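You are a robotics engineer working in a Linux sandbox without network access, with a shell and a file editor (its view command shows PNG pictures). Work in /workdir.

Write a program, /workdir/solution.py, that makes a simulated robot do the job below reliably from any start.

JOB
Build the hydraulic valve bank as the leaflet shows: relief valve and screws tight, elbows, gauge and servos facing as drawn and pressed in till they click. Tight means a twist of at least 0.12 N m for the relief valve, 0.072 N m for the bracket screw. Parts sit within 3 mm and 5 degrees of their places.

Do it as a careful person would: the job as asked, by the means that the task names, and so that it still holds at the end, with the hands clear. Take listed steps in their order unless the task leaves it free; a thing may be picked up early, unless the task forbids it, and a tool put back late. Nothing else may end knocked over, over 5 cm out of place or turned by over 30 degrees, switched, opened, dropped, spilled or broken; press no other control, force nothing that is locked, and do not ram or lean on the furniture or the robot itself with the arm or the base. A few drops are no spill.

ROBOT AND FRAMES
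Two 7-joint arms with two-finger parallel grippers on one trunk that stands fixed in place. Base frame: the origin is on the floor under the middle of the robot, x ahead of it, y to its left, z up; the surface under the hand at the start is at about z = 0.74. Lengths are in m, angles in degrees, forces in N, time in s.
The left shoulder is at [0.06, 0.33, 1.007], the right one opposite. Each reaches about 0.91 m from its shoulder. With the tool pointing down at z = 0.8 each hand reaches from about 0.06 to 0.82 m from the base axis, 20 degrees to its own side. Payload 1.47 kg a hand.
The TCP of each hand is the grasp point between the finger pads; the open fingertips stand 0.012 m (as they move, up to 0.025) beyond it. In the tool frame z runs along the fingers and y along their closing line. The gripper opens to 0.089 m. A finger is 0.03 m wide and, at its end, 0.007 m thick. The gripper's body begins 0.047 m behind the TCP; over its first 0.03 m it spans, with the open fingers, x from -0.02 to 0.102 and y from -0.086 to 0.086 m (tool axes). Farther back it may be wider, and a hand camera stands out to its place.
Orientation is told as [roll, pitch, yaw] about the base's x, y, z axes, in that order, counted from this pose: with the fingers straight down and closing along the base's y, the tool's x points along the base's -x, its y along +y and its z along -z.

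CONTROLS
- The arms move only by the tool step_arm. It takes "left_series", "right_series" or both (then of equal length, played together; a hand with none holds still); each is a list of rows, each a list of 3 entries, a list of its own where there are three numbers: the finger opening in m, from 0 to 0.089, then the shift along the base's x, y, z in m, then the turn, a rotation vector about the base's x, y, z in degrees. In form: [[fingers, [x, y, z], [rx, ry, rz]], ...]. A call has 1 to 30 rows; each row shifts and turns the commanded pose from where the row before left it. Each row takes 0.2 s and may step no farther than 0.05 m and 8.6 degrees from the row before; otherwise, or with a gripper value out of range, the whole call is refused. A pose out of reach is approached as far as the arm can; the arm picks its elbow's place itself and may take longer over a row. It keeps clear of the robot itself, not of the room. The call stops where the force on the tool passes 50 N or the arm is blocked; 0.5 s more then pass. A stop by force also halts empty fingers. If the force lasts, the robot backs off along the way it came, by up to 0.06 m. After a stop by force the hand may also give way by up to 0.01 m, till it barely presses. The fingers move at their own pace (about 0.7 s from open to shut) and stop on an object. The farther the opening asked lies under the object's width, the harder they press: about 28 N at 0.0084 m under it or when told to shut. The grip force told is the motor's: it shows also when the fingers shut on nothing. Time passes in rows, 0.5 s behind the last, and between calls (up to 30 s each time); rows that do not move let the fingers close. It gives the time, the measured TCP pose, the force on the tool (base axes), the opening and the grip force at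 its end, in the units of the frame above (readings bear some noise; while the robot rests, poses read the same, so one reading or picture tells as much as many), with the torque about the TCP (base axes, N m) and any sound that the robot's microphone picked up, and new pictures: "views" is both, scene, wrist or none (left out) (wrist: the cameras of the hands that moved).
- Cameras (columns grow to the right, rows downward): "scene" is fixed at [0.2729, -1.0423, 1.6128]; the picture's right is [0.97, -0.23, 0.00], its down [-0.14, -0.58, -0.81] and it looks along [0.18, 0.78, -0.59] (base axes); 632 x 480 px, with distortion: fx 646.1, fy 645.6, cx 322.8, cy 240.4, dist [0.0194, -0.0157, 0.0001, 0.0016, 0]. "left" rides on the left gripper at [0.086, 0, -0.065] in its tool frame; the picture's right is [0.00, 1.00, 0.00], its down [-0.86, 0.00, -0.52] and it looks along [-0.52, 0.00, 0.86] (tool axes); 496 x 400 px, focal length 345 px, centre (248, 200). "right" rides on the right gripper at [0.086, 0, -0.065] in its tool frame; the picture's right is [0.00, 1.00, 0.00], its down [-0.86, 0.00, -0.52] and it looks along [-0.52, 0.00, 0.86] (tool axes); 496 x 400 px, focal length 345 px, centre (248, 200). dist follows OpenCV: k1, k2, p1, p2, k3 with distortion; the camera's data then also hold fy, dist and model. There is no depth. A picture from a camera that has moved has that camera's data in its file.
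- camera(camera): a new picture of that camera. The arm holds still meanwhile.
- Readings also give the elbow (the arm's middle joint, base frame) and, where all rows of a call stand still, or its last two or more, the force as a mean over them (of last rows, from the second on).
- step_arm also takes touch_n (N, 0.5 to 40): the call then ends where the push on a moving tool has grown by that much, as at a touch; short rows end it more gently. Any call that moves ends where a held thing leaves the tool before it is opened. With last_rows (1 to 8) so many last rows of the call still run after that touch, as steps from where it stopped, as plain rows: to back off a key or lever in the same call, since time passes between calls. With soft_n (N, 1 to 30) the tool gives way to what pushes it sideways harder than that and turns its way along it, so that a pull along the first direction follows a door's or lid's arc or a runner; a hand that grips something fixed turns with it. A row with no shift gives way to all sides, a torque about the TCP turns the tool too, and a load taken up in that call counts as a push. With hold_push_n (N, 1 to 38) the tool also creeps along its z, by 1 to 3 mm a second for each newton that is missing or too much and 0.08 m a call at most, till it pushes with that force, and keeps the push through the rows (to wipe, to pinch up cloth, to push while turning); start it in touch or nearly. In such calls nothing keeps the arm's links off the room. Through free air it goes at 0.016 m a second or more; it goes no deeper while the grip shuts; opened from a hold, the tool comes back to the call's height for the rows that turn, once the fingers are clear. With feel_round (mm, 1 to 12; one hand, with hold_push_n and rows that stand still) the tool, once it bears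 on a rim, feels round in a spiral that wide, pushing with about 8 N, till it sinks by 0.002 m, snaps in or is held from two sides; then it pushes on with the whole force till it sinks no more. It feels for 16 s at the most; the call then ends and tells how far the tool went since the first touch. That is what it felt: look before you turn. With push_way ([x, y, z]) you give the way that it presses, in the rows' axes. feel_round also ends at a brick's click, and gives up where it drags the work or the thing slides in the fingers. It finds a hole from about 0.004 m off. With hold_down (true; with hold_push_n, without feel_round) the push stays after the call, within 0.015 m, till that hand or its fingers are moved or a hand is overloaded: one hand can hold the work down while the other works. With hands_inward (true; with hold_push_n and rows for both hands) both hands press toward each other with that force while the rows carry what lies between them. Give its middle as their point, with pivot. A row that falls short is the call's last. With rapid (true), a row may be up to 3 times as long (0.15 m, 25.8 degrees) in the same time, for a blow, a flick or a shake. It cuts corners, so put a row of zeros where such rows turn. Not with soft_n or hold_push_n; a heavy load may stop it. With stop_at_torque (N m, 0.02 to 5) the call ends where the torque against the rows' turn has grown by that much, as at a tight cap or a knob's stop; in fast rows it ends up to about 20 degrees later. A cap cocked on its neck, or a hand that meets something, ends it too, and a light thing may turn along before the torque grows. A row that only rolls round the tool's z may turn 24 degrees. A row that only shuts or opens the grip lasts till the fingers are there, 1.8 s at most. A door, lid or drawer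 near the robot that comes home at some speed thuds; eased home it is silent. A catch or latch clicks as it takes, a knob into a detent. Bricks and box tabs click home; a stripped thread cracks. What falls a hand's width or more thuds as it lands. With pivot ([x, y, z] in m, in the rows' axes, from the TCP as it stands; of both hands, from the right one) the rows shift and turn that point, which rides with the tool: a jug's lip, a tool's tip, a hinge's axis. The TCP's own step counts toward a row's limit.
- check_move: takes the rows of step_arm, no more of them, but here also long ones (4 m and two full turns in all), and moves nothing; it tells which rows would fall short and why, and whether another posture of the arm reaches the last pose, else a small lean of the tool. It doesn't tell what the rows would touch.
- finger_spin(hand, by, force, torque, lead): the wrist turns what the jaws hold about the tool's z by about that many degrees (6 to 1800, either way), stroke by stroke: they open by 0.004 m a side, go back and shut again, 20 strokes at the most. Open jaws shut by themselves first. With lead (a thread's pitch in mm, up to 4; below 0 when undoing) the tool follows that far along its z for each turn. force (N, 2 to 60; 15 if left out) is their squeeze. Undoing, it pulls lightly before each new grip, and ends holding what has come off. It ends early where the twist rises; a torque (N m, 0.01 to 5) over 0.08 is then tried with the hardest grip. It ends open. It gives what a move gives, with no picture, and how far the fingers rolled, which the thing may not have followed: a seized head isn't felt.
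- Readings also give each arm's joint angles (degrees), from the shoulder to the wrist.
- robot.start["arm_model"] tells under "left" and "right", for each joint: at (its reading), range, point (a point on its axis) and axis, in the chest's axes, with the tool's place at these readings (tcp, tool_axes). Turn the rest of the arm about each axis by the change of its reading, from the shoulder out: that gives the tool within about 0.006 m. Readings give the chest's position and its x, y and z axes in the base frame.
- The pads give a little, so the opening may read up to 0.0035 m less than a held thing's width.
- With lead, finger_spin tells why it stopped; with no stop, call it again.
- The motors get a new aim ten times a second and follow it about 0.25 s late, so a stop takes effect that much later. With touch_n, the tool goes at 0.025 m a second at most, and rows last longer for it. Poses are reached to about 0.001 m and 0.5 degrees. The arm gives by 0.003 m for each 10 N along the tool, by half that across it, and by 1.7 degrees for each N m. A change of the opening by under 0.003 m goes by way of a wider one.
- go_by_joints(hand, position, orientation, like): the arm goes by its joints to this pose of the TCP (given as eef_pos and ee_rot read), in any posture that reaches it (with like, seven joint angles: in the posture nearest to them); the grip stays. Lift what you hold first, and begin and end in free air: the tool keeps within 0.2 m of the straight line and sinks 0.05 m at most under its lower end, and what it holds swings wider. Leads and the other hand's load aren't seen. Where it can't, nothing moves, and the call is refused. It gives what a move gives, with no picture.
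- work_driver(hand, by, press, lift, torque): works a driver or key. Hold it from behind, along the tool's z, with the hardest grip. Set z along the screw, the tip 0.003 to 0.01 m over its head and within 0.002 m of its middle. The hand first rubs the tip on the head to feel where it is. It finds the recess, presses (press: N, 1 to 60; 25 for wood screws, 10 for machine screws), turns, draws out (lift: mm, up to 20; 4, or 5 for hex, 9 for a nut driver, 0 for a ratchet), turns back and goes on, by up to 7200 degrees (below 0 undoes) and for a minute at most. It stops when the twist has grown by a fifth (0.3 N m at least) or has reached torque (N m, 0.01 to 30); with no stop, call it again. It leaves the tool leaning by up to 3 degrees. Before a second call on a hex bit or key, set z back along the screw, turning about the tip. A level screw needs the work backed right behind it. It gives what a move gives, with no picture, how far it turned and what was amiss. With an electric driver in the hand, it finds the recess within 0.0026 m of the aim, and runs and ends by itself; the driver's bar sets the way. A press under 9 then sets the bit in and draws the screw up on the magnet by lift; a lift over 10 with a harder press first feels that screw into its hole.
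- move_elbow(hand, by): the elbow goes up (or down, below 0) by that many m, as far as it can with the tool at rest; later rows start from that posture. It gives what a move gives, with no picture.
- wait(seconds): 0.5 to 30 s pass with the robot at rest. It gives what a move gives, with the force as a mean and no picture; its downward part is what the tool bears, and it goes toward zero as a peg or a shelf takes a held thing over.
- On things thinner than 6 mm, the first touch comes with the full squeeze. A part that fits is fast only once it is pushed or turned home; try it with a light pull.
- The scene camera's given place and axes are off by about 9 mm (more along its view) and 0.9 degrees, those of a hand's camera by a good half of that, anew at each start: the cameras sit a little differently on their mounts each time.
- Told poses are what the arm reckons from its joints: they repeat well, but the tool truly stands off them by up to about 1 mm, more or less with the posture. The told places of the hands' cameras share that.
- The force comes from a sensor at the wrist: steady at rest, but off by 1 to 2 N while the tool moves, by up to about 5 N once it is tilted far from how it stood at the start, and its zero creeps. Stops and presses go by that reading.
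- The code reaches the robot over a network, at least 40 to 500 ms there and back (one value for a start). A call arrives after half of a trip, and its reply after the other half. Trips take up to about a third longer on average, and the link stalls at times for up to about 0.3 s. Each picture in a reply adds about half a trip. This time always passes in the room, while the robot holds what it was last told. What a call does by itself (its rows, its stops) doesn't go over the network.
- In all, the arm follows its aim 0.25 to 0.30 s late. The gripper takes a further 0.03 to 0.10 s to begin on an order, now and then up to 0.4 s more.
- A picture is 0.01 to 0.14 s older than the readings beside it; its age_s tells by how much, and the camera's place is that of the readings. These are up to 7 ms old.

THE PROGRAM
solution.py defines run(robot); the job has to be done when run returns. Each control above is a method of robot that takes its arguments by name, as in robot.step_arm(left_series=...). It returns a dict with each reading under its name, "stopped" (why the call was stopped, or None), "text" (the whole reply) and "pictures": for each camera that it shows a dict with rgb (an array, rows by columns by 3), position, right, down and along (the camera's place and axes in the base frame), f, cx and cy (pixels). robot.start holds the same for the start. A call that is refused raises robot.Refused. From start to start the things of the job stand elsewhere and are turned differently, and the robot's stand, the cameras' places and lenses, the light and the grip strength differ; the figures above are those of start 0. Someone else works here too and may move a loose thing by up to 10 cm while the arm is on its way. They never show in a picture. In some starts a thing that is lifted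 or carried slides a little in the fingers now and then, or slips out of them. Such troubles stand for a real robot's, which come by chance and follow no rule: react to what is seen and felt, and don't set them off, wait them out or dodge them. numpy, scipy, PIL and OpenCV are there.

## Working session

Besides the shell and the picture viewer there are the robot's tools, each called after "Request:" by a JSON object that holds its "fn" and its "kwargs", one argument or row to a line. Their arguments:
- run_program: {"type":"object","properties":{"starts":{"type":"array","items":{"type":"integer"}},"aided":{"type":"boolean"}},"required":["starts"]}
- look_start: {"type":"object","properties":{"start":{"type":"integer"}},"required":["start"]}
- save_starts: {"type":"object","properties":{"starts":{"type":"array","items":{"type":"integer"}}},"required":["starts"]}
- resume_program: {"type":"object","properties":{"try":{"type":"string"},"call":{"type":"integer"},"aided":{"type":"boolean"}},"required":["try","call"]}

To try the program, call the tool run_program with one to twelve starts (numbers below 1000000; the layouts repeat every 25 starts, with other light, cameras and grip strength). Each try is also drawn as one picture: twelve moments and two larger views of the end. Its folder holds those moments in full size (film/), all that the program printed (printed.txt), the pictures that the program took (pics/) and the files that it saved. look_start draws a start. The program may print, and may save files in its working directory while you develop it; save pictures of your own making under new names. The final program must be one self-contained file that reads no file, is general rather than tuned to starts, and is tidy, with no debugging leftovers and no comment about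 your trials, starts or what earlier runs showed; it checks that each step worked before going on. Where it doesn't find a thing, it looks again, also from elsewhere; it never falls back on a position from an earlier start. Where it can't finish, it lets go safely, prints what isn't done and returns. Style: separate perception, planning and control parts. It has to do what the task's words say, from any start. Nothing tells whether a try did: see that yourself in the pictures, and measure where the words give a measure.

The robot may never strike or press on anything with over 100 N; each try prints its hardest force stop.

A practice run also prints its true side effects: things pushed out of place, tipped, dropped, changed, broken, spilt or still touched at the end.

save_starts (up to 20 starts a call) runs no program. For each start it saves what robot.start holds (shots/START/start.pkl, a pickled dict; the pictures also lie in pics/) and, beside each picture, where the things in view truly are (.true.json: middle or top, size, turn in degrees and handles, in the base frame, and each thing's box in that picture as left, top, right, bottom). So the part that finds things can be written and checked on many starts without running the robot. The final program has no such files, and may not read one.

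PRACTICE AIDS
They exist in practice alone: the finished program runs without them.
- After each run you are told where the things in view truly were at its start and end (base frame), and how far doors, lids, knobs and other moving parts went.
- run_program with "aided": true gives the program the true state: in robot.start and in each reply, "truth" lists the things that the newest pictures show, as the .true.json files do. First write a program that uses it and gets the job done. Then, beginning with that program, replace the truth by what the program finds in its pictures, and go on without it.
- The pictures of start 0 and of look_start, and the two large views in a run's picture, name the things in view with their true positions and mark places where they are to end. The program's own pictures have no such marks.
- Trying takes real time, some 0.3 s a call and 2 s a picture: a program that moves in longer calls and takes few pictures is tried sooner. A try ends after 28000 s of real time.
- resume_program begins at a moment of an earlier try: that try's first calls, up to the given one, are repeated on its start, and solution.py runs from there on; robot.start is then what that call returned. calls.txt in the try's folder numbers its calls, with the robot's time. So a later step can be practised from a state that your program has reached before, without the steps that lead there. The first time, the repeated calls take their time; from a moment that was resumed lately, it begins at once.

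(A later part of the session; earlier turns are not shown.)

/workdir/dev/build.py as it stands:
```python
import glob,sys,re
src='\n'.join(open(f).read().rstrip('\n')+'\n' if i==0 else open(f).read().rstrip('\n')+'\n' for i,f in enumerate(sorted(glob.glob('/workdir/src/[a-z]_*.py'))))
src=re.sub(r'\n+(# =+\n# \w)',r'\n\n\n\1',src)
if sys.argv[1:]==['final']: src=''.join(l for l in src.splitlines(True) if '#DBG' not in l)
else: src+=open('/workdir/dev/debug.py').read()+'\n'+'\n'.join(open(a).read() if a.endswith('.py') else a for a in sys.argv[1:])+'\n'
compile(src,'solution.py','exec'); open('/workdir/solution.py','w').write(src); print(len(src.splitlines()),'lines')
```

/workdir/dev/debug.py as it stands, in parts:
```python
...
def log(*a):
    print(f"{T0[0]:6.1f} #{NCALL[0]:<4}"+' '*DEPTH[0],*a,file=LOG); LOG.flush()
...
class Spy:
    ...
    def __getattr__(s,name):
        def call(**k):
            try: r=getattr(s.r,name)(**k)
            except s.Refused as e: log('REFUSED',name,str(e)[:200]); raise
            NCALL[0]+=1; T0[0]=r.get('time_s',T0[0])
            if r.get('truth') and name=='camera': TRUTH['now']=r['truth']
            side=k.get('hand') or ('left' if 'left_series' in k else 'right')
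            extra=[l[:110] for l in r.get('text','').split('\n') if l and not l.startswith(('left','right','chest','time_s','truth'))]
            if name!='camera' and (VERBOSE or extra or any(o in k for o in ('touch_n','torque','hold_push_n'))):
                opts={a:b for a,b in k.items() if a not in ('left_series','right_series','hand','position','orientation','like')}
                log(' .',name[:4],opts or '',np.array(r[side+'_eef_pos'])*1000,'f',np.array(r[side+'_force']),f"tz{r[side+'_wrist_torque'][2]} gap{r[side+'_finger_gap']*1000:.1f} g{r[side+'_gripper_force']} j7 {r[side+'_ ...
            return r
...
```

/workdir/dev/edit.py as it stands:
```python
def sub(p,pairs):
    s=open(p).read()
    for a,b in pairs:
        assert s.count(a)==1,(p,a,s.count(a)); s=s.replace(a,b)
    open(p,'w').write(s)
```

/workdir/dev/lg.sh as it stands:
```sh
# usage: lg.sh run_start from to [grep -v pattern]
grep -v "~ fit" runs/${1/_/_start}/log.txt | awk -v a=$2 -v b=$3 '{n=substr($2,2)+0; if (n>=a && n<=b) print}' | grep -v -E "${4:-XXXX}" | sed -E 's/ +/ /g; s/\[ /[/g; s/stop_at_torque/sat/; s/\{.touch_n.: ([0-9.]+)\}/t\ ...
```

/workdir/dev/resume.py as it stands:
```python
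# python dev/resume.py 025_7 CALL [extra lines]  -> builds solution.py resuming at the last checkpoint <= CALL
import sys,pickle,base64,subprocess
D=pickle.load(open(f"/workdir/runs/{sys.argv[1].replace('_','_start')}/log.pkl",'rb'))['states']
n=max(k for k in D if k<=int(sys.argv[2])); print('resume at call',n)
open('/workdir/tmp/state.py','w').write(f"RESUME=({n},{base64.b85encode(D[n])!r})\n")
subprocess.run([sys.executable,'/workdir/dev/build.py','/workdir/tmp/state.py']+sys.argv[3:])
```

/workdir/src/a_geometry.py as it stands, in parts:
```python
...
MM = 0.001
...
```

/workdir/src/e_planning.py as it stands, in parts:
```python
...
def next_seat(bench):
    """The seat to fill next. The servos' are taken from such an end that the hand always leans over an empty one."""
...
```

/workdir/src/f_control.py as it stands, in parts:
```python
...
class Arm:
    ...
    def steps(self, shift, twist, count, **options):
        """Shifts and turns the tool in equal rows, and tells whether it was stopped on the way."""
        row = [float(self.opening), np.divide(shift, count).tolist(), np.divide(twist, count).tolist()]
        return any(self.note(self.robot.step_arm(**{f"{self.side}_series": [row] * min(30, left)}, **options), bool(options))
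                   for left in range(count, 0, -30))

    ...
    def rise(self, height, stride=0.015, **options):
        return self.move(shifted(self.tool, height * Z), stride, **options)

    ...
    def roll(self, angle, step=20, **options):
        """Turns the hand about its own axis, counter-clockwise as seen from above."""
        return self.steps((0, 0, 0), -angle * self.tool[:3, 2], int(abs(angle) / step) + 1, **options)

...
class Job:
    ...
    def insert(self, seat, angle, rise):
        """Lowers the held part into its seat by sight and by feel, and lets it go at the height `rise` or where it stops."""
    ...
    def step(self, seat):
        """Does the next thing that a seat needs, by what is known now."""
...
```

```bash
cd /workdir; cat > dev/sum.sh <<'EOF'
# usage: sum.sh RUN [starts]  - mishaps per start, repeated lines folded
r=$1; shift
for d in ${@:-$(ls -d runs/${r}_start* | sed 's/.*_start//')}; do echo "== $d $(grep END runs/${r}_start$d/log.txt | awk '{printf "t%d real%d cpu%d",$1,$5,$7}')"; grep -E "PRINT|Error|heard: (pop|thud|crack)" runs/${r}_start$d/log.txt | sed -E 's/ +/ /g; s/^ ?[0-9.]+ //; s/ \. .*heard/ heard/; s/PRINT //' | awk '{k=$0; sub(/^#[0-9]+ /,"",k); if(!(k in n)){o[++c]=k}; if(n[k]++<4)w[k]=w[k] $1} END{for(i=1;i<=c;i++) print "  " w[o[i]] (n[o[i]]>4?" x" n[o[i]]:""), substr(o[i],1,90)}'; done
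EOF
bash dev/sum.sh 030; grep -h STROKE runs/030_start{7,8}/log.txt | sed -E 's/ +/ /g' | cut -c1-120
```

```text
== 0 t633 real667 cpu147
  #276#276#276#276 x7 blue elbow: there is no room over the place
  #288 blue elbow: the fingers did not shut squarely on the blue elbow
  #327 Not done: blue elbow, red elbow, gauge, servo plate, bracket screw 1, bracket screw 2, ser
== 1 t949 real945 cpu210
  #69 relief valve: the part has slipped out of the fingers
  #403 gauge: the part has slipped out of the fingers
  #421#437 gauge: the fingers did not shut squarely on the gauge
  #541 Not done: gauge, servo plate, bracket screw 1, bracket screw 2, servo 1, servo 2, servo 3
== 17 t617 real580 cpu98
  #264#281 blue elbow: the fingers did not shut squarely on the blue elbow
  #288#288#288#288 x11 blue elbow: there is no way to take hold of the blue elbow
  #291 Not done: blue elbow, red elbow, gauge, servo plate, bracket screw 1, bracket screw 2, ser
== 19 t1361 real1209 cpu277
  #443 gauge: the fingers did not shut squarely on the gauge
  #444 gauge: the gauge sits askew
  #446 gauge: the gauge is not where it was
  #667 Not done: gauge, servo plate, bracket screw 1, bracket screw 2, servo 1, servo 2, servo 3
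== 2 t1330 real1286 cpu303
  #337#355 heard: pop
  #339#357 blue elbow: the block is not where it was
  #495 gauge: the fingers did not shut squarely on the gauge
  #496 gauge: the gauge sits askew
  #498 gauge: the gauge is not where it was
  #750 Not done: gauge, servo plate, bracket screw 1, bracket screw 2, servo 1, servo 2, servo 3
== 23 t1048 real1012 cpu185
  #149#168 spool 1: the spool 1 sits askew
  #341#451 heard: pop
  #479#485#496 gauge: the fingers met something on the way to the gauge
  #508 gauge: the gauge sits askew
  #515 gauge: the gauge is not where it was
  #573 Not done: gauge, servo plate, bracket screw 1, bracket screw 2, servo 1, servo 2, servo 3
== 7 t2345 real2597 cpu356
  #338#356#368#370 heard: pop
  #340 red elbow: the block is not where it was
  #565#635 bracket screw 1: the bracket screw 1 can't be made out
  #983 servo 1: the servo 1 sits askew
  #986 servo 1: the servo is not where it was
  #1237 Not done: servo 1
== 8 t1718 real2272 cpu276
  #618 bracket screw 1: the bracket screw 1 can't be made out
  #861 bracket screw 2: the fingers met something on the way to the bracket screw
  #893 bracket screw 2: the bracket screw 2 is not in its seat
  #1019 Not done: bracket screw 2, servo 1, servo 2, servo 3
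 226.0 #120 STROKE 0.08 True [('valve b', -95.0, 0.767), ('relief ', 45.0, 0.767)]
 234.4 #127 STROKE 0.16 True [('valve b', -95.0, 0.767), ('relief ', 37.0, 0.767)]
 905.3 #475 STROKE 0.0425 True [('valve b', -129.0, 0.767), ('bracket', -36.0, 0.799)]
 918.0 #482 STROKE 0.085 True [('valve b', -129.0, 0.767), ('bracket', -86.0, 0.799)]
 937.2 #496 STROKE 0.0425 True [('valve b', -129.0, 0.767), ('bracket', -89.0, 0.799)]
 953.5 #504 STROKE 0.085 False [('valve b', -129.0, 0.767), ('bracket', -172.0, 0.799)]
 964.8 #511 STROKE 0.085 True [('valve b', -129.0, 0.767), ('bracket', 155.0, 0.799)]
 985.7 #525 STROKE 0.0425 True [('valve b', -129.0, 0.767), ('bracket', 65.0, 0.799)]
1000.0 #532 STROKE 0.085 True [('valve b', -129.0, 0.767), ('bracket', -1.0, 0.798)]
1020.9 #546 STROKE 0.0425 True [('valve b', -129.0, 0.767), ('bracket', -81.0, 0.798)]
1042.5 #554 STROKE 0.085 False [('valve b', -129.0, 0.767), ('bracket', -171.0, 0.798)]
1066.8 #561 STROKE 0.085 True [('valve b', -129.0, 0.767), ('bracket', 106.0, 0.798)]
1099.6 #582 STROKE 0.0425 True [('valve b', -129.0, 0.767), ('bracket', 91.0, 0.798)]
1111.2 #589 STROKE 0.085 True [('valve b', -129.0, 0.767), ('bracket', 57.0, 0.798)]
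1130.4 #603 STROKE 0.0425 True [('valve b', -128.0, 0.767), ('bracket', 50.0, 0.798)]
1144.0 #610 STROKE 0.085 True [('valve b', -129.0, 0.767), ('bracket', 3.0, 0.798)]
1167.5 #624 STROKE 0.0425 True [('valve b', -129.0, 0.767), ('bracket', -15.0, 0.798)]
1178.2 #631 STROKE 0.085 True [('valve b', -129.0, 0.767), ('bracket', -58.0, 0.797)]
1202.0 #648 STROKE 0.0425 True [('valve b', -129.0, 0.767), ('bracket', -93.0, 0.797)]
1212.9 #655 STROKE 0.085 True [('valve b', -128.0, 0.767), ('bracket', -126.0, 0.797)]
1277.2 #695 STROKE 0.0425 True [('valve b', -128.0, 0.767), ('bracket', -126.0, 0.797)]
1292.4 #703 STROKE 0.085 False [('valve b', -128.0, 0.767), ('bracket', -126.0, 0.797)]
1305.0 #710 STROKE 0.085 True [('valve b', -128.0, 0.767), ('bracket', -126.0, 0.797)]
1340.8 #729 STROKE 0.0425 True [('valve b', -128.0, 0.767), ('bracket', -125.0, 0.797)]
1356.0 #737 STROKE 0.085 False [('valve b', -128.0, 0.767), ('bracket', -125.0, 0.797)]
1374.0 #744 STROKE 0.085 True [('valve b', -128.0, 0.767), ('bracket', -125.0, 0.797)]
1394.3 #757 STROKE 0.0425 True [('valve b', -128.0, 0.767), ('bracket', -125.0, 0.797)]
1413.6 #764 STROKE 0.085 True [('valve b', -128.0, 0.767), ('bracket', -125.0, 0.797)]
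 217.9 #125 STROKE 0.08 True [('valve b', 77.0, 0.767), ('relief ', -35.0, 0.767)]
 225.1 #132 STROKE 0.16 True [('valve b', 77.0, 0.767), ('relief ', -38.0, 0.767)]
 896.6 #497 STROKE 0.0425 True [('valve b', 70.0, 0.767), ('bracket', 177.0, 0.748)]
 908.8 #504 STROKE 0.085 True [('valve b', 70.0, 0.767), ('bracket', 177.0, 0.748)]
 925.6 #517 STROKE 0.0425 True [('valve b', 70.0, 0.767), ('bracket', 177.0, 0.748)]
 936.7 #524 STROKE 0.085 True [('valve b', 70.0, 0.767), ('bracket', 177.0, 0.748)]
 954.7 #538 STROKE 0.0425 True [('valve b', 70.0, 0.767), ('bracket', 177.0, 0.748)]
 970.4 #546 STROKE 0.085 False [('valve b', 70.0, 0.767), ('bracket', 177.0, 0.748)]
 987.8 #554 STROKE 0.085 False [('valve b', 70.0, 0.767), ('bracket', 177.0, 0.748)]
 997.8 #561 STROKE 0.085 True [('valve b', 70.0, 0.767), ('bracket', 177.0, 0.748)]
1014.0 #574 STROKE 0.0425 True [('valve b', 70.0, 0.767), ('bracket', 177.0, 0.748)]
1027.6 #582 STROKE 0.085 False [('valve b', 70.0, 0.767), ('bracket', 177.0, 0.748)]
1037.7 #589 STROKE 0.085 True [('valve b', 70.0, 0.767), ('bracket', 177.0, 0.748)]
1053.1 #602 STROKE 0.0425 True [('valve b', 70.0, 0.767), ('bracket', 177.0, 0.748)]
1064.4 #609 STROKE 0.085 True [('valve b', 70.0, 0.767), ('bracket', 177.0, 0.748)]
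1100.2 #635 STROKE 0.0425 True [('valve b', 70.0, 0.767), ('bracket', 177.0, 0.748)]
1108.9 #642 STROKE 0.085 True [('valve b', 70.0, 0.767), ('bracket', 177.0, 0.748)]
1125.2 #656 STROKE 0.0425 True [('valve b', 70.0, 0.767), ('bracket', 177.0, 0.748)]
1141.9 #664 STROKE 0.085 False [('valve b', 70.0, 0.767), ('bracket', 177.0, 0.748)]
1159.2 #672 STROKE 0.085 False [('valve b', 70.0, 0.767), ('bracket', 177.0, 0.748)]
1168.8 #679 STROKE 0.085 True [('valve b', 70.0, 0.767), ('bracket', 177.0, 0.748)]
1230.7 #719 STROKE 0.0425 True [('valve b', 70.0, 0.767), ('bracket', 63.0, 0.799)]
1243.2 #726 STROKE 0.085 True [('valve b', 70.0, 0.767), ('bracket', -3.0, 0.799)]
1262.8 #739 STROKE 0.0425 True [('valve b', 70.0, 0.767), ('bracket', -170.0, 0.798)]
1274.5 #746 STROKE 0.085 True [('valve b', 70.0, 0.767), ('bracket', 138.0, 0.798)]
1292.9 #760 STROKE 0.0425 True [('valve b', 70.0, 0.767), ('bracket', 40.0, 0.798)]
1306.6 #768 STROKE 0.085 False [('valve b', 70.0, 0.767), ('bracket', -49.0, 0.798)]
1321.1 #776 STROKE 0.085 False [('valve b', 70.0, 0.767), ('bracket', -137.0, 0.798)]
1333.6 #783 STROKE 0.085 True [('valve b', 70.0, 0.767), ('bracket', 170.0, 0.797)]
1349.3 #797 STROKE 0.0425 True [('valve b', 70.0, 0.767), ('bracket', 165.0, 0.797)]
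1356.3 #804 STROKE 0.085 True [('valve b', 70.0, 0.767), ('bracket', 156.0, 0.797)]
1377.0 #818 STROKE 0.0425 True [('valve b', 70.0, 0.767), ('bracket', 157.0, 0.797)]
1386.6 #825 STROKE 0.085 True [('valve b', 70.0, 0.767), ('bracket', 116.0, 0.797)]
1404.6 #839 STROKE 0.0425 True [('valve b', 70.0, 0.767), ('bracket', 81.0, 0.797)]
1420.5 #847 STROKE 0.085 False [('valve b', 70.0, 0.767), ('bracket', -7.0, 0.797)]
1433.1 #854 STROKE 0.085 True [('valve b', 70.0, 0.767), ('bracket', -70.0, 0.797)]
1459.9 #873 STROKE 0.0425 True [('valve b', 70.0, 0.767), ('bracket', -115.0, 0.797)]
1474.0 #881 STROKE 0.085 False [('valve b', 70.0, 0.767), ('bracket', 159.0, 0.797)]
1483.1 #888 STROKE 0.085 True [('valve b', 69.0, 0.767), ('bracket', 133.0, 0.797)]
```

```bash
cd /workdir && W=180 bash dev/lg.sh 030_2 305 360 "moved|travel|follow.*(elbow)|  off|HELD|last_grip|find_placed" | head -48
```

```text
 571.3 #309 ~ follow 101 (v309) valve block m0.80 [520.9 -54.3 759.8] yaw-114.9 up[0 -1 100] e[0.7 -1.2] tyaw-115.0
 574.1 #310 . step t4 [474.6 -105.6 808.8] f [0.2 0.2 0.3] tz0.0 gap20.8 g27.6 j7 -78.2 
 574.1 #311 ~ follow 103 (v311) valve block m0.70 [520.9 -55.2 759.7] yaw-114.7 up[0 -1 100] e[0.8 -2.2] tyaw-115.0
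 575.9 #312 . step t4 [473.6 -105.3 802.1] f [0.3 0.2 0.5] tz-0.01 gap20.8 g27.4 j7 -77.8 
 575.9 #313 ~ follow 105 (v313) valve block m0.73 [521.1 -54.9 759.7] yaw-114.6 up[0 0 100] e[1. -1.8] tyaw-115.0
 577.5 #314 . step t4 [475.1 -105.3 800. ] f [0.2 0.3 0.2] tz-0.01 gap20.8 g28.4 j7 -76.9 
 579.1 #315 . step t3 [474.1 -105.4 797. ] f [0.1 0.7 0.6] tz-0.01 gap20.8 g27.6 j7 -76.1 stopped in row 5: TOUCH
 580.3 #316 . step t3 [474.2 -105.4 797. ] f [-0.1 0.6 0.8] tz0.0 gap20.8 g27.5 j7 -76.1 stopped in row 3: TOUCH
 584.0 #317 . step {'hold_push_n': 5, 'feel_round': 4, 'push_way': [0, 0, -1]} [472.9 -105.6 787.6] f [0.2 0.6 1.8] tz0.0 gap20.8 g28.2 j7 -72.1 the right tool went since the first
 586.9 #319 check blue elbow
 598.2 #328 ~ follow 106 (v325, v328) valve block m0.88 [519.3 -53.9 759.5] yaw-114.8 up[1 0 100] e[-0.8 -0.8] tyaw-115.0
 598.2 #328 ~ seated 107 (v325, v328) blue elbow m0.75 [493.9 -109.4 759.8] yaw-25.5 up[0 0 100] e[-1.1 -0.5 -2.2] tyaw-25.0 tilt0
 598.2 #328 fasten blue elbow -89.27
 602.1 #331 ~ follow 108 (v331) valve block m0.92 [519.2 -54. 759.6] yaw-114.8 up[0 0 100] e[-0.9 -1. ] tyaw-115.0
 602.1 #331 ~ seated 109 (v331) blue elbow m0.77 [493.8 -109.2 760.3] yaw-24.9 up[0 0 100] e[-1.1 -0.3 -1.7] tyaw-25.0 tilt0
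 604.6 #332 . step t6 [494. -109.7 810. ] f [0.2 0.3 0.2] tz0.0 gap19.2 g0.0 j7 -37.8 
 607.2 #333 . step t4 [493.9 -109. 793.4] f [0.1 0.3 0.4] tz0.0 gap19.2 g0.1 j7 -37.4 
 608.3 #334 . step [494. -108.8 793.5] f [0.4 0.7 0.1] tz-0.01 gap12.0 g27.9 j7 -37.8 heard: snap
 614.5 #337 . step [494.5 -108. 793.1] f [0.1 0.3 0. ] tz0.02 gap19.2 g0.0 j7 46.4 heard: pop
 616.0 #338 check blue elbow
 616.0 #339 ~ follow 110 (v339) valve block m0.08 [517.5 -51.7 755.8] yaw-115.5 up[-2 1 100] e[-11.8 74. ] tyaw177.0
 616.0 #339 PRINT blue elbow: the block is not where it was
 616.0 #339 look_for_block
 625.1 #345 check blue elbow
 625.1 #346 ~ follow 115 (v346) valve block m0.89 [554.3 -110. 759.2] yaw177.6 up[0 0 100] e[-1.8 -0.5] tyaw177.0
 625.1 #346 ~ seated 116 (v346) blue elbow m0.70 [493.5 -107.4 759.2] yaw-112.7 up[0 0 100] e[-1.7 -0.7 -2.8] tyaw-113.0 tilt0
 625.1 #346 fasten blue elbow -69.68
 632.2 #349 ~ follow 117 (v349) valve block m0.78 [555. -110.8 758.9] yaw177.5 up[1 0 100] e[-1.2 -1.3] tyaw177.0
 632.2 #349 ~ seated 118 (v349) blue elbow m0.89 [493.7 -108. 760.2] yaw-113.2 up[0 0 100] e[-1.4 -1.2 -1.8] tyaw-113.0 tilt0
 634.7 #350 . step t6 [493.9 -107.2 810. ] f [0.2 0.3 0.3] tz0.0 gap18.4 g0.1 j7 -129.6 
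 637.2 #351 . step t4 [494.1 -108.3 793.8] f [0.3 0.4 0.1] tz0.0 gap18.4 g0.1 j7 -129.8 
 638.3 #352 . step [494.2 -108. 794.1] f [1. 1.2 0.6] tz0.02 gap12.0 g27.9 j7 -129.8 heard: snap
 644.3 #355 . step [494.7 -108.5 793.4] f [0.1 0.3 0. ] tz0.01 gap19.2 g0.0 j7 -64.3 heard: pop
 645.8 #356 check blue elbow
 645.8 #357 ~ follow 119 (v357) valve block m0.33 [553.5 -122.1 760.6] yaw172.6 up[0 -2 100] e[4.8 3.6] tyaw162.0
 645.8 #357 PRINT blue elbow: the block is not where it was
 645.8 #357 look_for_block
```

```bash
cd /workdir && W=150 bash dev/lg.sh 030_2 440 498 "moved|travel|follow.*(gauge|block)|  off|HELD|last_grip|find_placed" | head -48
```

```text
 816.6 #444 = search (gauge m0.86 [405.5 -383.3 748.5] yaw115.4 up[1 0 100] e[-1.4 0.6 -0.5] tyaw116.0 tilt0) 
 816.6 #444 pick gauge m0.86 [405.5 -383.3 748.5] yaw115.4 up[1 0 100] e[-1.4 0.6 -0.5] tyaw116.0 tilt0 gauge
 816.6 #444 = grasp (right [405.7 -383.5 778.8] tilt1 q[-9 1 0 153 1 26 -35], hold w28 slant0 [-0. -0. 30.3]) [3s]
 828.0 #448 . step t6 [407.7 -383.9 795. ] f [0.3 0.4 0.2] tz0.01 gap34.8 g0.0 j7 -34.7 
 830.5 #449 . step t4 [407.8 -383.9 778.4] f [0.3 0.2 0.4] tz0.0 gap34.8 g0.1 j7 -34.6 
 831.4 #450 . step t4 [408.4 -383.2 778.2] f [0.2 0.3 0. ] tz0.0 gap34.8 g0.1 j7 -34.8 
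 834.2 #453 = seating (60, 0) 
 834.2 #453 insert gauge 60 0
 840.1 #456 . step t4 [571.9 -135.4 808. ] f [0.5 0.2 -0.2] tz0.0 gap28.0 g28.0 j7 -108.9 
 842.0 #458 . step t4 [572.8 -135.6 803.1] f [0.5 0.3 0. ] tz0.0 gap28.0 g27.8 j7 -108.9 
 843.6 #460 . step t4 [572.5 -134.5 800.1] f [0.4 0.2 -0.1] tz0.01 gap28.0 g27.7 j7 -109.1 
 844.9 #461 . step t3 [572.2 -134. 799.1] f [0.2 0.5 0.1] tz0.01 gap28.0 g27.5 j7 -109.1 stopped in row 3: TOUCH
 846.3 #462 . step t3 [572.1 -133.9 799. ] f [0.1 0.5 0.1] tz0.0 gap28.0 g27.9 j7 -109.0 stopped in row 4: TOUCH
 849.5 #463 . step {'hold_push_n': 5, 'feel_round': 4, 'push_way': [0, 0, -1]} [571.6 -133.3 790.4] f [2. 1.8 0.1] tz0.01 gap28.0 g27.7 j7 -108.6 the 
 852.2 #465 check gauge
 852.2 #466 ~ seated 157 (v466) gauge m0.98 [572.5 -134.8 759.5] yaw164.5 up[0 0 100] e[-1.5 -0.8 -1.4] tyaw-138.0 tilt0
 852.2 #466 fasten gauge -60.82
 854.4 #468 ~ seated 159 (v468) gauge m0.98 [573.1 -135. 759.5] yaw159.6 up[0 0 100] e[-0.9 -1. -1.4] tyaw-138.0 tilt0
 857.2 #469 . step t6 [572.7 -134.7 809.9] f [0.5 0.2 0.2] tz0.01 gap34.4 g0.0 j7 -95.4 
 859.8 #470 . step t4 [572.8 -134.5 794. ] f [0.6 0.1 0.3] tz0.01 gap34.4 g0.0 j7 -95.3 
 867.7 #475 check gauge
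 867.7 #476 ~ seated 161 (v476) gauge m0.68 [572.2 -134. 763. ] yaw154.2 up[0 0 100] e[-0.8 -1. 2. ] tyaw-165.0 tilt0
 867.7 #476 fasten gauge -34.04
 870.2 #478 ~ seated 163 (v478) gauge m0.93 [571.3 -134.3 760.4] yaw161.8 up[0 0 100] e[-1.7 -1.3 -0.5] tyaw-165.0 tilt0
 873.1 #479 . step t6 [571.1 -134.6 810.6] f [0.5 0.4 0.4] tz0.0 gap34.4 g0.1 j7 -68.1 
 875.4 #480 . step t4 [570.7 -135.2 795.1] f [0.5 0.3 0.2] tz0.0 gap34.4 g0.2 j7 -68.0 
 876.3 #481 . step t4 [571.3 -134.4 794.8] f [0.5 -0.8 0.9] tz0.03 gap34.4 g0.1 j7 -67.9 
 881.7 #484 . step t14 [571.7 -134.2 794.8] f [1.2 -0.7 0.4] tz0.02 gap27.2 g28.1 j7 -36.4 stopped in row 8: TOUCH
 884.4 #486 check gauge
 884.4 #487 ~ seated 165 (v487) gauge m0.73 [571.4 -136.3 765.8] yaw154.5 up[0 0 100] e[-0.6 -1.3 4.9] tyaw175.0 tilt0
 884.4 #487 fasten gauge -19.11
 887.4 #489 ~ seated 167 (v489) gauge m0.95 [570.1 -136.5 768.2] yaw156.8 up[0 0 100] e[-1.9 -1.5 7.2] tyaw175.0 tilt0
 890.0 #490 . step t6 [569.9 -136.1 818.8] f [0.4 0.2 0.1] tz0.01 gap34.0 g0.1 j7 11.3 
 892.5 #491 . step t4 [569.5 -136.6 802.6] f [0.4 0.2 0.2] tz0.0 gap34.0 g0.0 j7 10.6 
 893.5 #492 . step t4 [570.4 -136. 802.5] f [0.4 0.3 0.1] tz0.01 gap34.0 g0.1 j7 11.3 
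 897.6 #495 PRINT gauge: the fingers did not shut squarely on the gauge
 897.6 #495 check gauge
 897.6 #496 ~ seated 169 (v496) gauge m0.96 [569.9 -136.3 768.4] yaw157.8 up[0 0 100] e[-2.1 -1.3 7.4] tyaw175.0 tilt0
 897.6 #496 PRINT gauge: the gauge sits askew
 897.6 #496 pick gauge m0.00 [569.9 -136.3 768.4] yaw74.6 up[0 0 100] e[-2.1 -1.3 7.4] tyaw175.0 tilt0 gauge
 897.6 #496 = grasp (right [569.9 -136.3 800.6] tilt0 q[21 27 0 110 0 43 36], hold w28 slant0 [-0. -0. 32.3]) [3s]
 902.4 #498 PRINT gauge: the gauge is not where it was
 902.4 #498 examine gauge m0.00 [569.9 -136.3 768.4] yaw74.6 up[0 0 100] e[-2.1 -1.3 7.4] tyaw175.0 tilt0
```

```bash
cd /workdir && cat > tmp/x.py <<'EOF'
def tru(arm,*names):
    arm.robot.camera(camera=arm.side); log('  TRUTH',[(t['name'][:9],t['yaw'],t['centre'][2]) for t in TRUTH['now'] if t['name'] in names])
def resumed(job):
    global VERBOSE
    seat=next_seat(job.bench); arm=job.arm
    def press_in(height,angle):
        global VERBOSE; VERBOSE=True
        T=lambda: tru(arm,'valve block','blue elbow')
        still=lambda **k: arm.steps((0,0,0),(0,0,0),2,**k)
        T(); log('push 4'); arm.rise(-4*MM); still(); still(); log('roll -20'); arm.roll(-20,4); T(); still()
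        log('hold push 15'); still(hold_push_n=15); arm.roll(-20,4,hold_push_n=15); T(); still()
        log('hold push 15 slow'); arm.roll(-20,2,hold_push_n=15); T(); still()
        log('torque probe'); arm.roll(-15,1.5,hold_push_n=15,stop_at_torque=0.15); T()
        log('pull')
        for i in range(6): arm.rise(1*MM)
        T(); arm.roll(-10,4); T(); arm.rise(-12*MM,MM,touch_n=14); T()
        raise KeyboardInterrupt
    arm.press_in=press_in
    try:
        for i in range(3): job.step(seat)
    except KeyboardInterrupt: pass
    job.leave=lambda: None
EOF
python dev/resume.py 030_2 328 tmp/x.py
```

```text
2049 lines
resume at call 319
```

Request:
{"fn": "resume_program", "kwargs": {
  "try": "030_start2",
  "call": 319,
  "aided": true
}}

```text
start 2: the program ran to its end; ended at 639 s after 44 calls; force stops 0; side effects: none; picture: runs/031_start2/film.png
truly, at the start (base frame, m): valve block middle [0.55, -0.067, 0.767], turned -112.0 degrees; valve spool middle [0.662, 0.279, 0.756], turned 44.0 degrees; shaft coupling middle [0.726, 0.232, 0.748], turned 123.0 degrees; valve spool middle [0.664, 0.06, 0.756], turned -101.0 degrees; shaft coupling middle [0.539, 0.317, 0.748], turned -32.0 degrees; valve spool middle [0.667, 0.182, 0.756], turned 133.0 degrees; shaft coupling middle [0.549, 0.204, 0.748], turned -43.0 degrees; servo plate middle [0.692, -0.07, 0.754], turned -108.0 degrees; valve servo middle [0.731, 0.168, 0.747], turned -161.0 degrees; valve servo middle [0.539, 0.134, 0.747], turned -47.0 degrees; valve servo middle [0.427, -0.063, 0.747], turned 81.0 degrees; red elbow middle [0.508, -0.372, 0.746], turned -147.0 degrees; blue elbow middle [0.546, -0.366, 0.746], turned -141.0 degrees; pressure gauge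 middle [0.407, -0.384, 0.754], turned 116.0 degrees; relief valve middle [0.515, -0.326, 0.754], turned -17.0 degrees; bracket screw middle [0.607, 0.066, 0.748], turned 4.0 degrees
truly, at the end (base frame, m): valve block middle [0.562, -0.12, 0.767], turned -167.0 degrees; valve spool middle [0.529, -0.138, 0.761], turned 120.0 degrees; shaft coupling middle [0.564, -0.129, 0.78], turned 35.0 degrees; valve spool middle [0.599, -0.121, 0.761], turned -21.0 degrees; shaft coupling middle [0.529, -0.138, 0.78], turned 1.0 degrees; valve spool middle [0.564, -0.129, 0.761], turned -38.0 degrees; shaft coupling middle [0.599, -0.121, 0.78], turned 176.0 degrees; servo plate middle [0.692, -0.07, 0.754], turned -108.0 degrees; valve servo middle [0.731, 0.168, 0.747], turned -161.0 degrees; valve servo middle [0.539, 0.134, 0.747], turned -47.0 degrees; valve servo middle [0.427, -0.063, 0.747], turned 81.0 degrees; red elbow middle [0.508, -0.372, 0.746], turned -147.0 degrees; blue elbow middle [0.491, -0.106, 0.766], turned -96.0 degrees; pressure gauge middle [0.407, -0.384, 0.754], turned 116.0 degrees; relief valve middle [0.535, -0.097, 0.767], turned 90.0 degrees; bracket screw middle [0.607, 0.066, 0.748], turned 4.0 degrees
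```

```bash
cd /workdir; W=150 bash dev/lg.sh 031_2 319 400 "moved|travel|follow|  off|HELD|last_grip|find_placed" | tail -48
```

```text
 0.0 #319 nofreeze AttributeError("Can't get local object 'resumed.<locals>.press_in'")
 0.0 #319 check blue elbow
 598.6 #328 ~ seated 1 (v325, v328) blue elbow m0.74 [493.7 -109.4 759.8] yaw-25.5 up[0 0 100] e[-1.2 -0.5 -2.2] tyaw-25.0 tilt0
 598.6 #328 fasten blue elbow -89.2
 602.6 #331 ~ seated 3 (v331) blue elbow m0.78 [493.5 -108.9 760.4] yaw-25.0 up[0 0 100] e[-1.4 -0. -1.6] tyaw-25.0 tilt0
 605.3 #332 . step t6 [493.3 -108.8 809.8] f [0.1 0.3 0.3] tz0.0 gap19.2 g0.0 j7 -37.4 
 607.8 #333 . step t4 [493.6 -109. 794. ] f [0.1 0.3 0.2] tz0.0 gap19.2 g0.1 j7 -37.8 
 608.9 #334 . step [493.9 -108.9 794.2] f [0.8 0.5 0.4] tz0.0 gap12.0 g27.7 j7 -37.7 heard: snap
 608.9 #335 TRUTH [('valve blo', -115.0, 0.767), ('blue elbo', -25.0, 0.766)]
 608.9 #335 push 4
 610.0 #336 . step [493.8 -109. 794.2] f [-1.3 -0.5 7.4] tz0.0 gap12.0 g27.7 j7 -37.8 
 611.1 #337 . step [493.8 -109. 794.2] f [-1.3 -0.4 7.5] tz0.0 gap12.0 g28.0 j7 -37.8 
 612.2 #338 . step [493.8 -109. 794.2] f [-1.2 -0.3 7.4] tz0.0 gap12.0 g28.3 j7 -37.8 
 612.2 #338 roll -20
 614.1 #339 . step [494. -107.9 794.1] f [0.6 0.2 7.4] tz0.37 gap12.4 g27.8 j7 -19.2 
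 614.1 #340 TRUTH [('valve blo', -132.0, 0.767), ('blue elbo', -42.0, 0.766)]
 615.5 #341 . step [494. -107.9 794.1] f [0.7 0.3 7.6] tz0.35 gap12.4 g28.5 j7 -19.2 
 615.5 #341 hold push 15
 616.6 #342 . step {'hold_push_n': 15} [494.1 -107.8 794. ] f [-4.3 -3.1 16.6] tz0.36 gap12.4 g28.1 j7 -19.2 
 618.5 #343 . step {'hold_push_n': 15} [495.9 -107.7 792.6] f [0.5 -1.2 13.8] tz0.48 gap12.8 g27.9 j7 -1.2 
 618.5 #344 TRUTH [('valve blo', -149.0, 0.767), ('blue elbo', -59.0, 0.766)]
 619.9 #345 . step [495.9 -107.6 792.6] f [0.6 -0.7 13.6] tz0.42 gap12.8 g27.9 j7 -1.0 
 619.9 #345 hold push 15 slow
 622.8 #346 . step {'hold_push_n': 15} [496.2 -107.1 790.3] f [-1. 0.4 13.6] tz-0.01 gap12.0 g28.2 j7 18.4 heard: pop
 622.8 #347 TRUTH [('valve blo', -167.0, 0.767), ('blue elbo', -86.0, 0.766)]
 624.1 #348 . step [496.1 -107.1 790.3] f [-1.6 0.6 13.7] tz-0.04 gap12.0 g27.9 j7 18.6 heard: snap
 624.1 #348 torque probe
 625.3 #349 . step {'hold_push_n': 15, 'sat': 0.15} [496. -107.2 790.4] f [0.4 0.5 2.6] tz-0.05 gap12.0 g27.7 j7 19.7 stopped in row 3: the torque gre
 625.3 #350 TRUTH [('valve blo', -167.0, 0.767), ('blue elbo', -85.0, 0.766)]
 625.3 #350 pull
 626.6 #351 . step [495.8 -107.4 790.6] f [0.2 0.4 -0.2] tz0.0 gap12.0 g28.0 j7 19.6 
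 627.5 #352 . step [495.7 -107.4 791.6] f [0. 0.3 0.1] tz0.0 gap12.0 g27.5 j7 19.7 
 628.5 #353 . step [495.7 -107.3 792.5] f [0.1 0.3 -0.1] tz0.01 gap12.0 g27.8 j7 19.7 
 629.4 #354 . step [495.7 -107.4 793.4] f [0. 0.2 0.1] tz0.01 gap12.0 g28.1 j7 19.7 
 630.3 #355 . step [495.9 -107.4 794.4] f [0.1 0.3 0.1] tz0.01 gap12.0 g27.9 j7 19.7 
 631.2 #356 . step [495.8 -107.6 795.4] f [0.2 0.2 0. ] tz0.01 gap12.0 g28.1 j7 19.8 
 631.2 #357 TRUTH [('valve blo', -167.0, 0.767), ('blue elbo', -85.0, 0.771)]
 632.7 #358 . step [495.8 -107.4 796.3] f [-1.4 -0.8 0.1] tz0.01 gap12.0 g27.7 j7 29.7 
 632.7 #359 TRUTH [('valve blo', -167.0, 0.767), ('blue elbo', -96.0, 0.772)]
 636.3 #360 . step t14 [495.9 -107.4 790.3] f [0.2 0.2 0.2] tz0.0 gap12.0 g27.9 j7 29.5 heard: snap|stopped in row 13: TOUCH
 636.3 #361 TRUTH [('valve blo', -167.0, 0.767), ('blue elbo', -96.0, 0.766)]
 637.7 #362 . step [495.9 -107.4 790.2] f [0.2 0.4 0.1] tz0.0 gap18.8 g0.1 j7 29.5 
 639.2 #363 . step [496. -107.1 835.1] f [0.4 0.3 0.1] tz0.0 gap18.8 g0.1 j7 30.8 
 639.2 #363 END real 456.6101927757263 cpu 3.488001207
```

```bash
cd /workdir; cat > tmp/e.py <<'EOF'
import sys; sys.path.insert(0,'dev')
from edit import sub
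sub('dev/debug.py',[("            if name!='camera' and (VERBOSE","            if name=='camera' and 'heard' in r.get('text',''): log(' . camera heard',r['text'].partition('heard')[2][:30])\n            if name!='camera' and (VERBOSE")])
EOF
python tmp/e.py; cat > tmp/x.py <<'EOF'
def tru(arm,*names):
    arm.robot.camera(camera=arm.side); log('  TRUTH',[(t['name'][:9],t['yaw'],t['centre'][2],t['tilt']) for t in TRUTH['now'] if t['name'] in names])
def resumed(job):
    global VERBOSE
    seat=next_seat(job.bench); arm=job.arm
    sf=arm.set_fingers
    arm.set_fingers=lambda o: sf(o if o else 0.0095)
    def press_in(height,angle):
        global VERBOSE; VERBOSE=True
        T=lambda: tru(arm,'valve block','blue elbow')
        T(); arm.rise(3*MM); arm.roll(angle,8); T(); sf(0)
        for f in (4,6,8,10,14):
            log('press',f); arm.rise(-10*MM,MM,touch_n=f)
            if arm.clicked: break
        T(); log('pull')
        for i in range(7): arm.rise(1.2*MM)
        T(); arm.rise(-14*MM,MM,touch_n=14); T()
        raise KeyboardInterrupt
    arm.press_in=press_in
    try:
        for i in range(3): job.step(seat)
    except KeyboardInterrupt: pass
    job.leave=lambda: None
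EOF
python dev/resume.py 030_2 328 tmp/x.py; grep -h "feel_round" runs/030_start*/log.txt | grep snap | sed -E 's/.*first touch//' | cut -c1-60
```

```text
2051 lines
resume at call 319
: [-0.0004, 0.0006, -0.0085]|heard: snap|stopped in row 2 (r
: [-0.0004, 0.0003, -0.0085]|heard: snap|stopped in row 2 (r
: [-0.0013, 0.0, -0.009]|heard: snap|stopped in row 2 (right
```

Request:
{"fn": "resume_program", "kwargs": {
  "try": "030_start2",
  "call": 319,
  "aided": true
}}

```text
start 2: the program ran to its end; ended at 632 s after 35 calls; force stops 0; side effects: none; picture: runs/032_start2/film.png
truly, at the start (base frame, m): valve block middle [0.55, -0.067, 0.767], turned -112.0 degrees; valve spool middle [0.662, 0.279, 0.756], turned 44.0 degrees; shaft coupling middle [0.726, 0.232, 0.748], turned 123.0 degrees; valve spool middle [0.664, 0.06, 0.756], turned -101.0 degrees; shaft coupling middle [0.539, 0.317, 0.748], turned -32.0 degrees; valve spool middle [0.667, 0.182, 0.756], turned 133.0 degrees; shaft coupling middle [0.549, 0.204, 0.748], turned -43.0 degrees; servo plate middle [0.692, -0.07, 0.754], turned -108.0 degrees; valve servo middle [0.731, 0.168, 0.747], turned -161.0 degrees; valve servo middle [0.539, 0.134, 0.747], turned -47.0 degrees; valve servo middle [0.427, -0.063, 0.747], turned 81.0 degrees; red elbow middle [0.508, -0.372, 0.746], turned -147.0 degrees; blue elbow middle [0.546, -0.366, 0.746], turned -141.0 degrees; pressure gauge middle [0.407, -0.384, 0.754], turned 116.0 degrees; relief valve middle [0.515, -0.326, 0.754], turned -17.0 degrees; bracket screw middle [0.607, 0.066, 0.748], turned 4.0 degrees
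truly, at the end (base frame, m): valve block middle [0.546, -0.065, 0.767], turned -115.0 degrees; valve spool middle [0.54, -0.102, 0.761], turned 171.0 degrees; shaft coupling middle [0.554, -0.069, 0.78], turned 89.0 degrees; valve spool middle [0.569, -0.036, 0.761], turned 28.0 degrees; shaft coupling middle [0.54, -0.102, 0.78], turned 57.0 degrees; valve spool middle [0.555, -0.069, 0.761], turned 14.0 degrees; shaft coupling middle [0.569, -0.036, 0.78], turned -134.0 degrees; servo plate middle [0.692, -0.07, 0.754], turned -108.0 degrees; valve servo middle [0.427, -0.063, 0.747], turned 81.0 degrees; red elbow middle [0.508, -0.372, 0.746], turned -147.0 degrees; blue elbow middle [0.491, -0.107, 0.766], turned -115.0 degrees; pressure gauge middle [0.407, -0.384, 0.754], turned 116.0 degrees; relief valve middle [0.511, -0.072, 0.767], turned 142.0 degrees; bracket screw middle [0.454, -0.38, 0.748], turned -150.0 degrees; screw block middle [0.55, -0.24, 0.749], turned -90.0 degrees; fitting block middle [0.47, -0.27, 0.751], turned -90.0 degrees
truly, parts that move: way bar (green end pushed in: it drives in; red: o slides from -5 (shut) to 5 (open) mm: 5 at the start, 5 to 5 on the way, 5 at the end; electric cross screwdriver shaft turns from 0 (shut) to 360 (open) degrees: 0 at the start, 0 to 0 on the way, 0 at the end
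```

```bash
cd /workdir; W=150 bash dev/lg.sh 032_2 333 400 "moved|travel|follow|  off|HELD|last_grip|find_placed" | tail -48
```

```text
 607.7 #333 . step t4 [493. -108.5 794.5] f [0. 0.2 0.3] tz0.02 gap19.2 g0.0 j7 -37.9 
 608.6 #334 . step t4 [495.3 -109.3 793.7] f [0.1 0.2 0.2] tz0.0 gap19.2 g0.1 j7 -37.5 
 609.7 #335 . step [494.3 -108.8 793.2] f [-1. 0.9 0. ] tz0.01 gap12.0 g10.9 j7 -38.2 heard: snap
 609.7 #336 TRUTH [('valve blo', -115.0, 0.767, 0), ('blue elbo', -25.0, 0.766, 0)]
 610.9 #337 . step [494.5 -109.4 796.9] f [-0.3 0.8 -0.3] tz0.0 gap12.0 g10.6 j7 -38.3 heard: pop
 614.0 #338 . step [494.3 -109.4 796.4] f [0.7 -0.7 0.4] tz0.01 gap12.0 g9.8 j7 47.0 
 614.0 #339 TRUTH [('valve blo', -115.0, 0.767, 0), ('blue elbo', -115.0, 0.769, 0)]
 615.9 #340 . step [494.6 -109.3 796.1] f [0.4 0. -0.2] tz0.02 gap12.0 g27.4 j7 46.9 
 615.9 #340 press 4
 618.0 #341 . step t4 [494.7 -109.6 793.4] f [0.3 0.2 0.4] tz0.01 gap12.0 g27.7 j7 46.8 heard: snap|stopped in row 7: TOUCH
 618.0 #342 TRUTH [('valve blo', -115.0, 0.767, 0), ('blue elbo', -115.0, 0.766, 0)]
 618.0 #342 pull
 619.1 #343 . step [494.7 -109.6 793.4] f [1.3 0.8 -2.4] tz0.01 gap12.0 g27.5 j7 46.8 
 620.0 #344 . step [494.5 -109.6 793.5] f [1.3 1.1 -4.9] tz0.01 gap12.0 g27.6 j7 46.8 
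 621.0 #345 . step [494. -110. 794.6] f [-0.4 0.2 -5.3] tz0.02 gap12.0 g27.9 j7 46.9 
 621.9 #346 . step [494.6 -109.5 795.9] f [-0.5 -0.2 -5.5] tz0.02 gap12.0 g28.1 j7 47.0 
 622.8 #347 . step [494.6 -109.3 797.3] f [0.8 0.9 -5.9] tz0.01 gap12.0 g27.9 j7 47.1 
 623.7 #348 . step [494.4 -109.2 798.4] f [0.2 0.6 -6.1] tz0.01 gap12.0 g27.7 j7 47.1 
 624.7 #349 . step [494.4 -109.4 799.3] f [0.7 0.8 -6.3] tz0.02 gap12.0 g27.8 j7 47.2 
 624.7 #350 TRUTH [('valve blo', -115.0, 0.77, 2), ('blue elbo', -115.0, 0.772, 2)]
 628.6 #351 . step t14 [494.6 -109.6 793.5] f [-4.5 -2.7 11.1] tz-0.01 gap12.0 g27.8 j7 46.8 
 628.6 #352 TRUTH [('valve blo', -115.0, 0.767, 0), ('blue elbo', -115.0, 0.766, 1)]
 630.4 #353 . step [494.5 -109.7 793.5] f [0.2 0.3 0.1] tz0.01 gap18.8 g0.0 j7 46.8 
 631.9 #354 . step [494.8 -109.5 833.9] f [0.2 0.4 0.3] tz0.0 gap18.8 g0.1 j7 48.2 
 631.9 #354 END real 63.229106426239014 cpu 3.236980546
```

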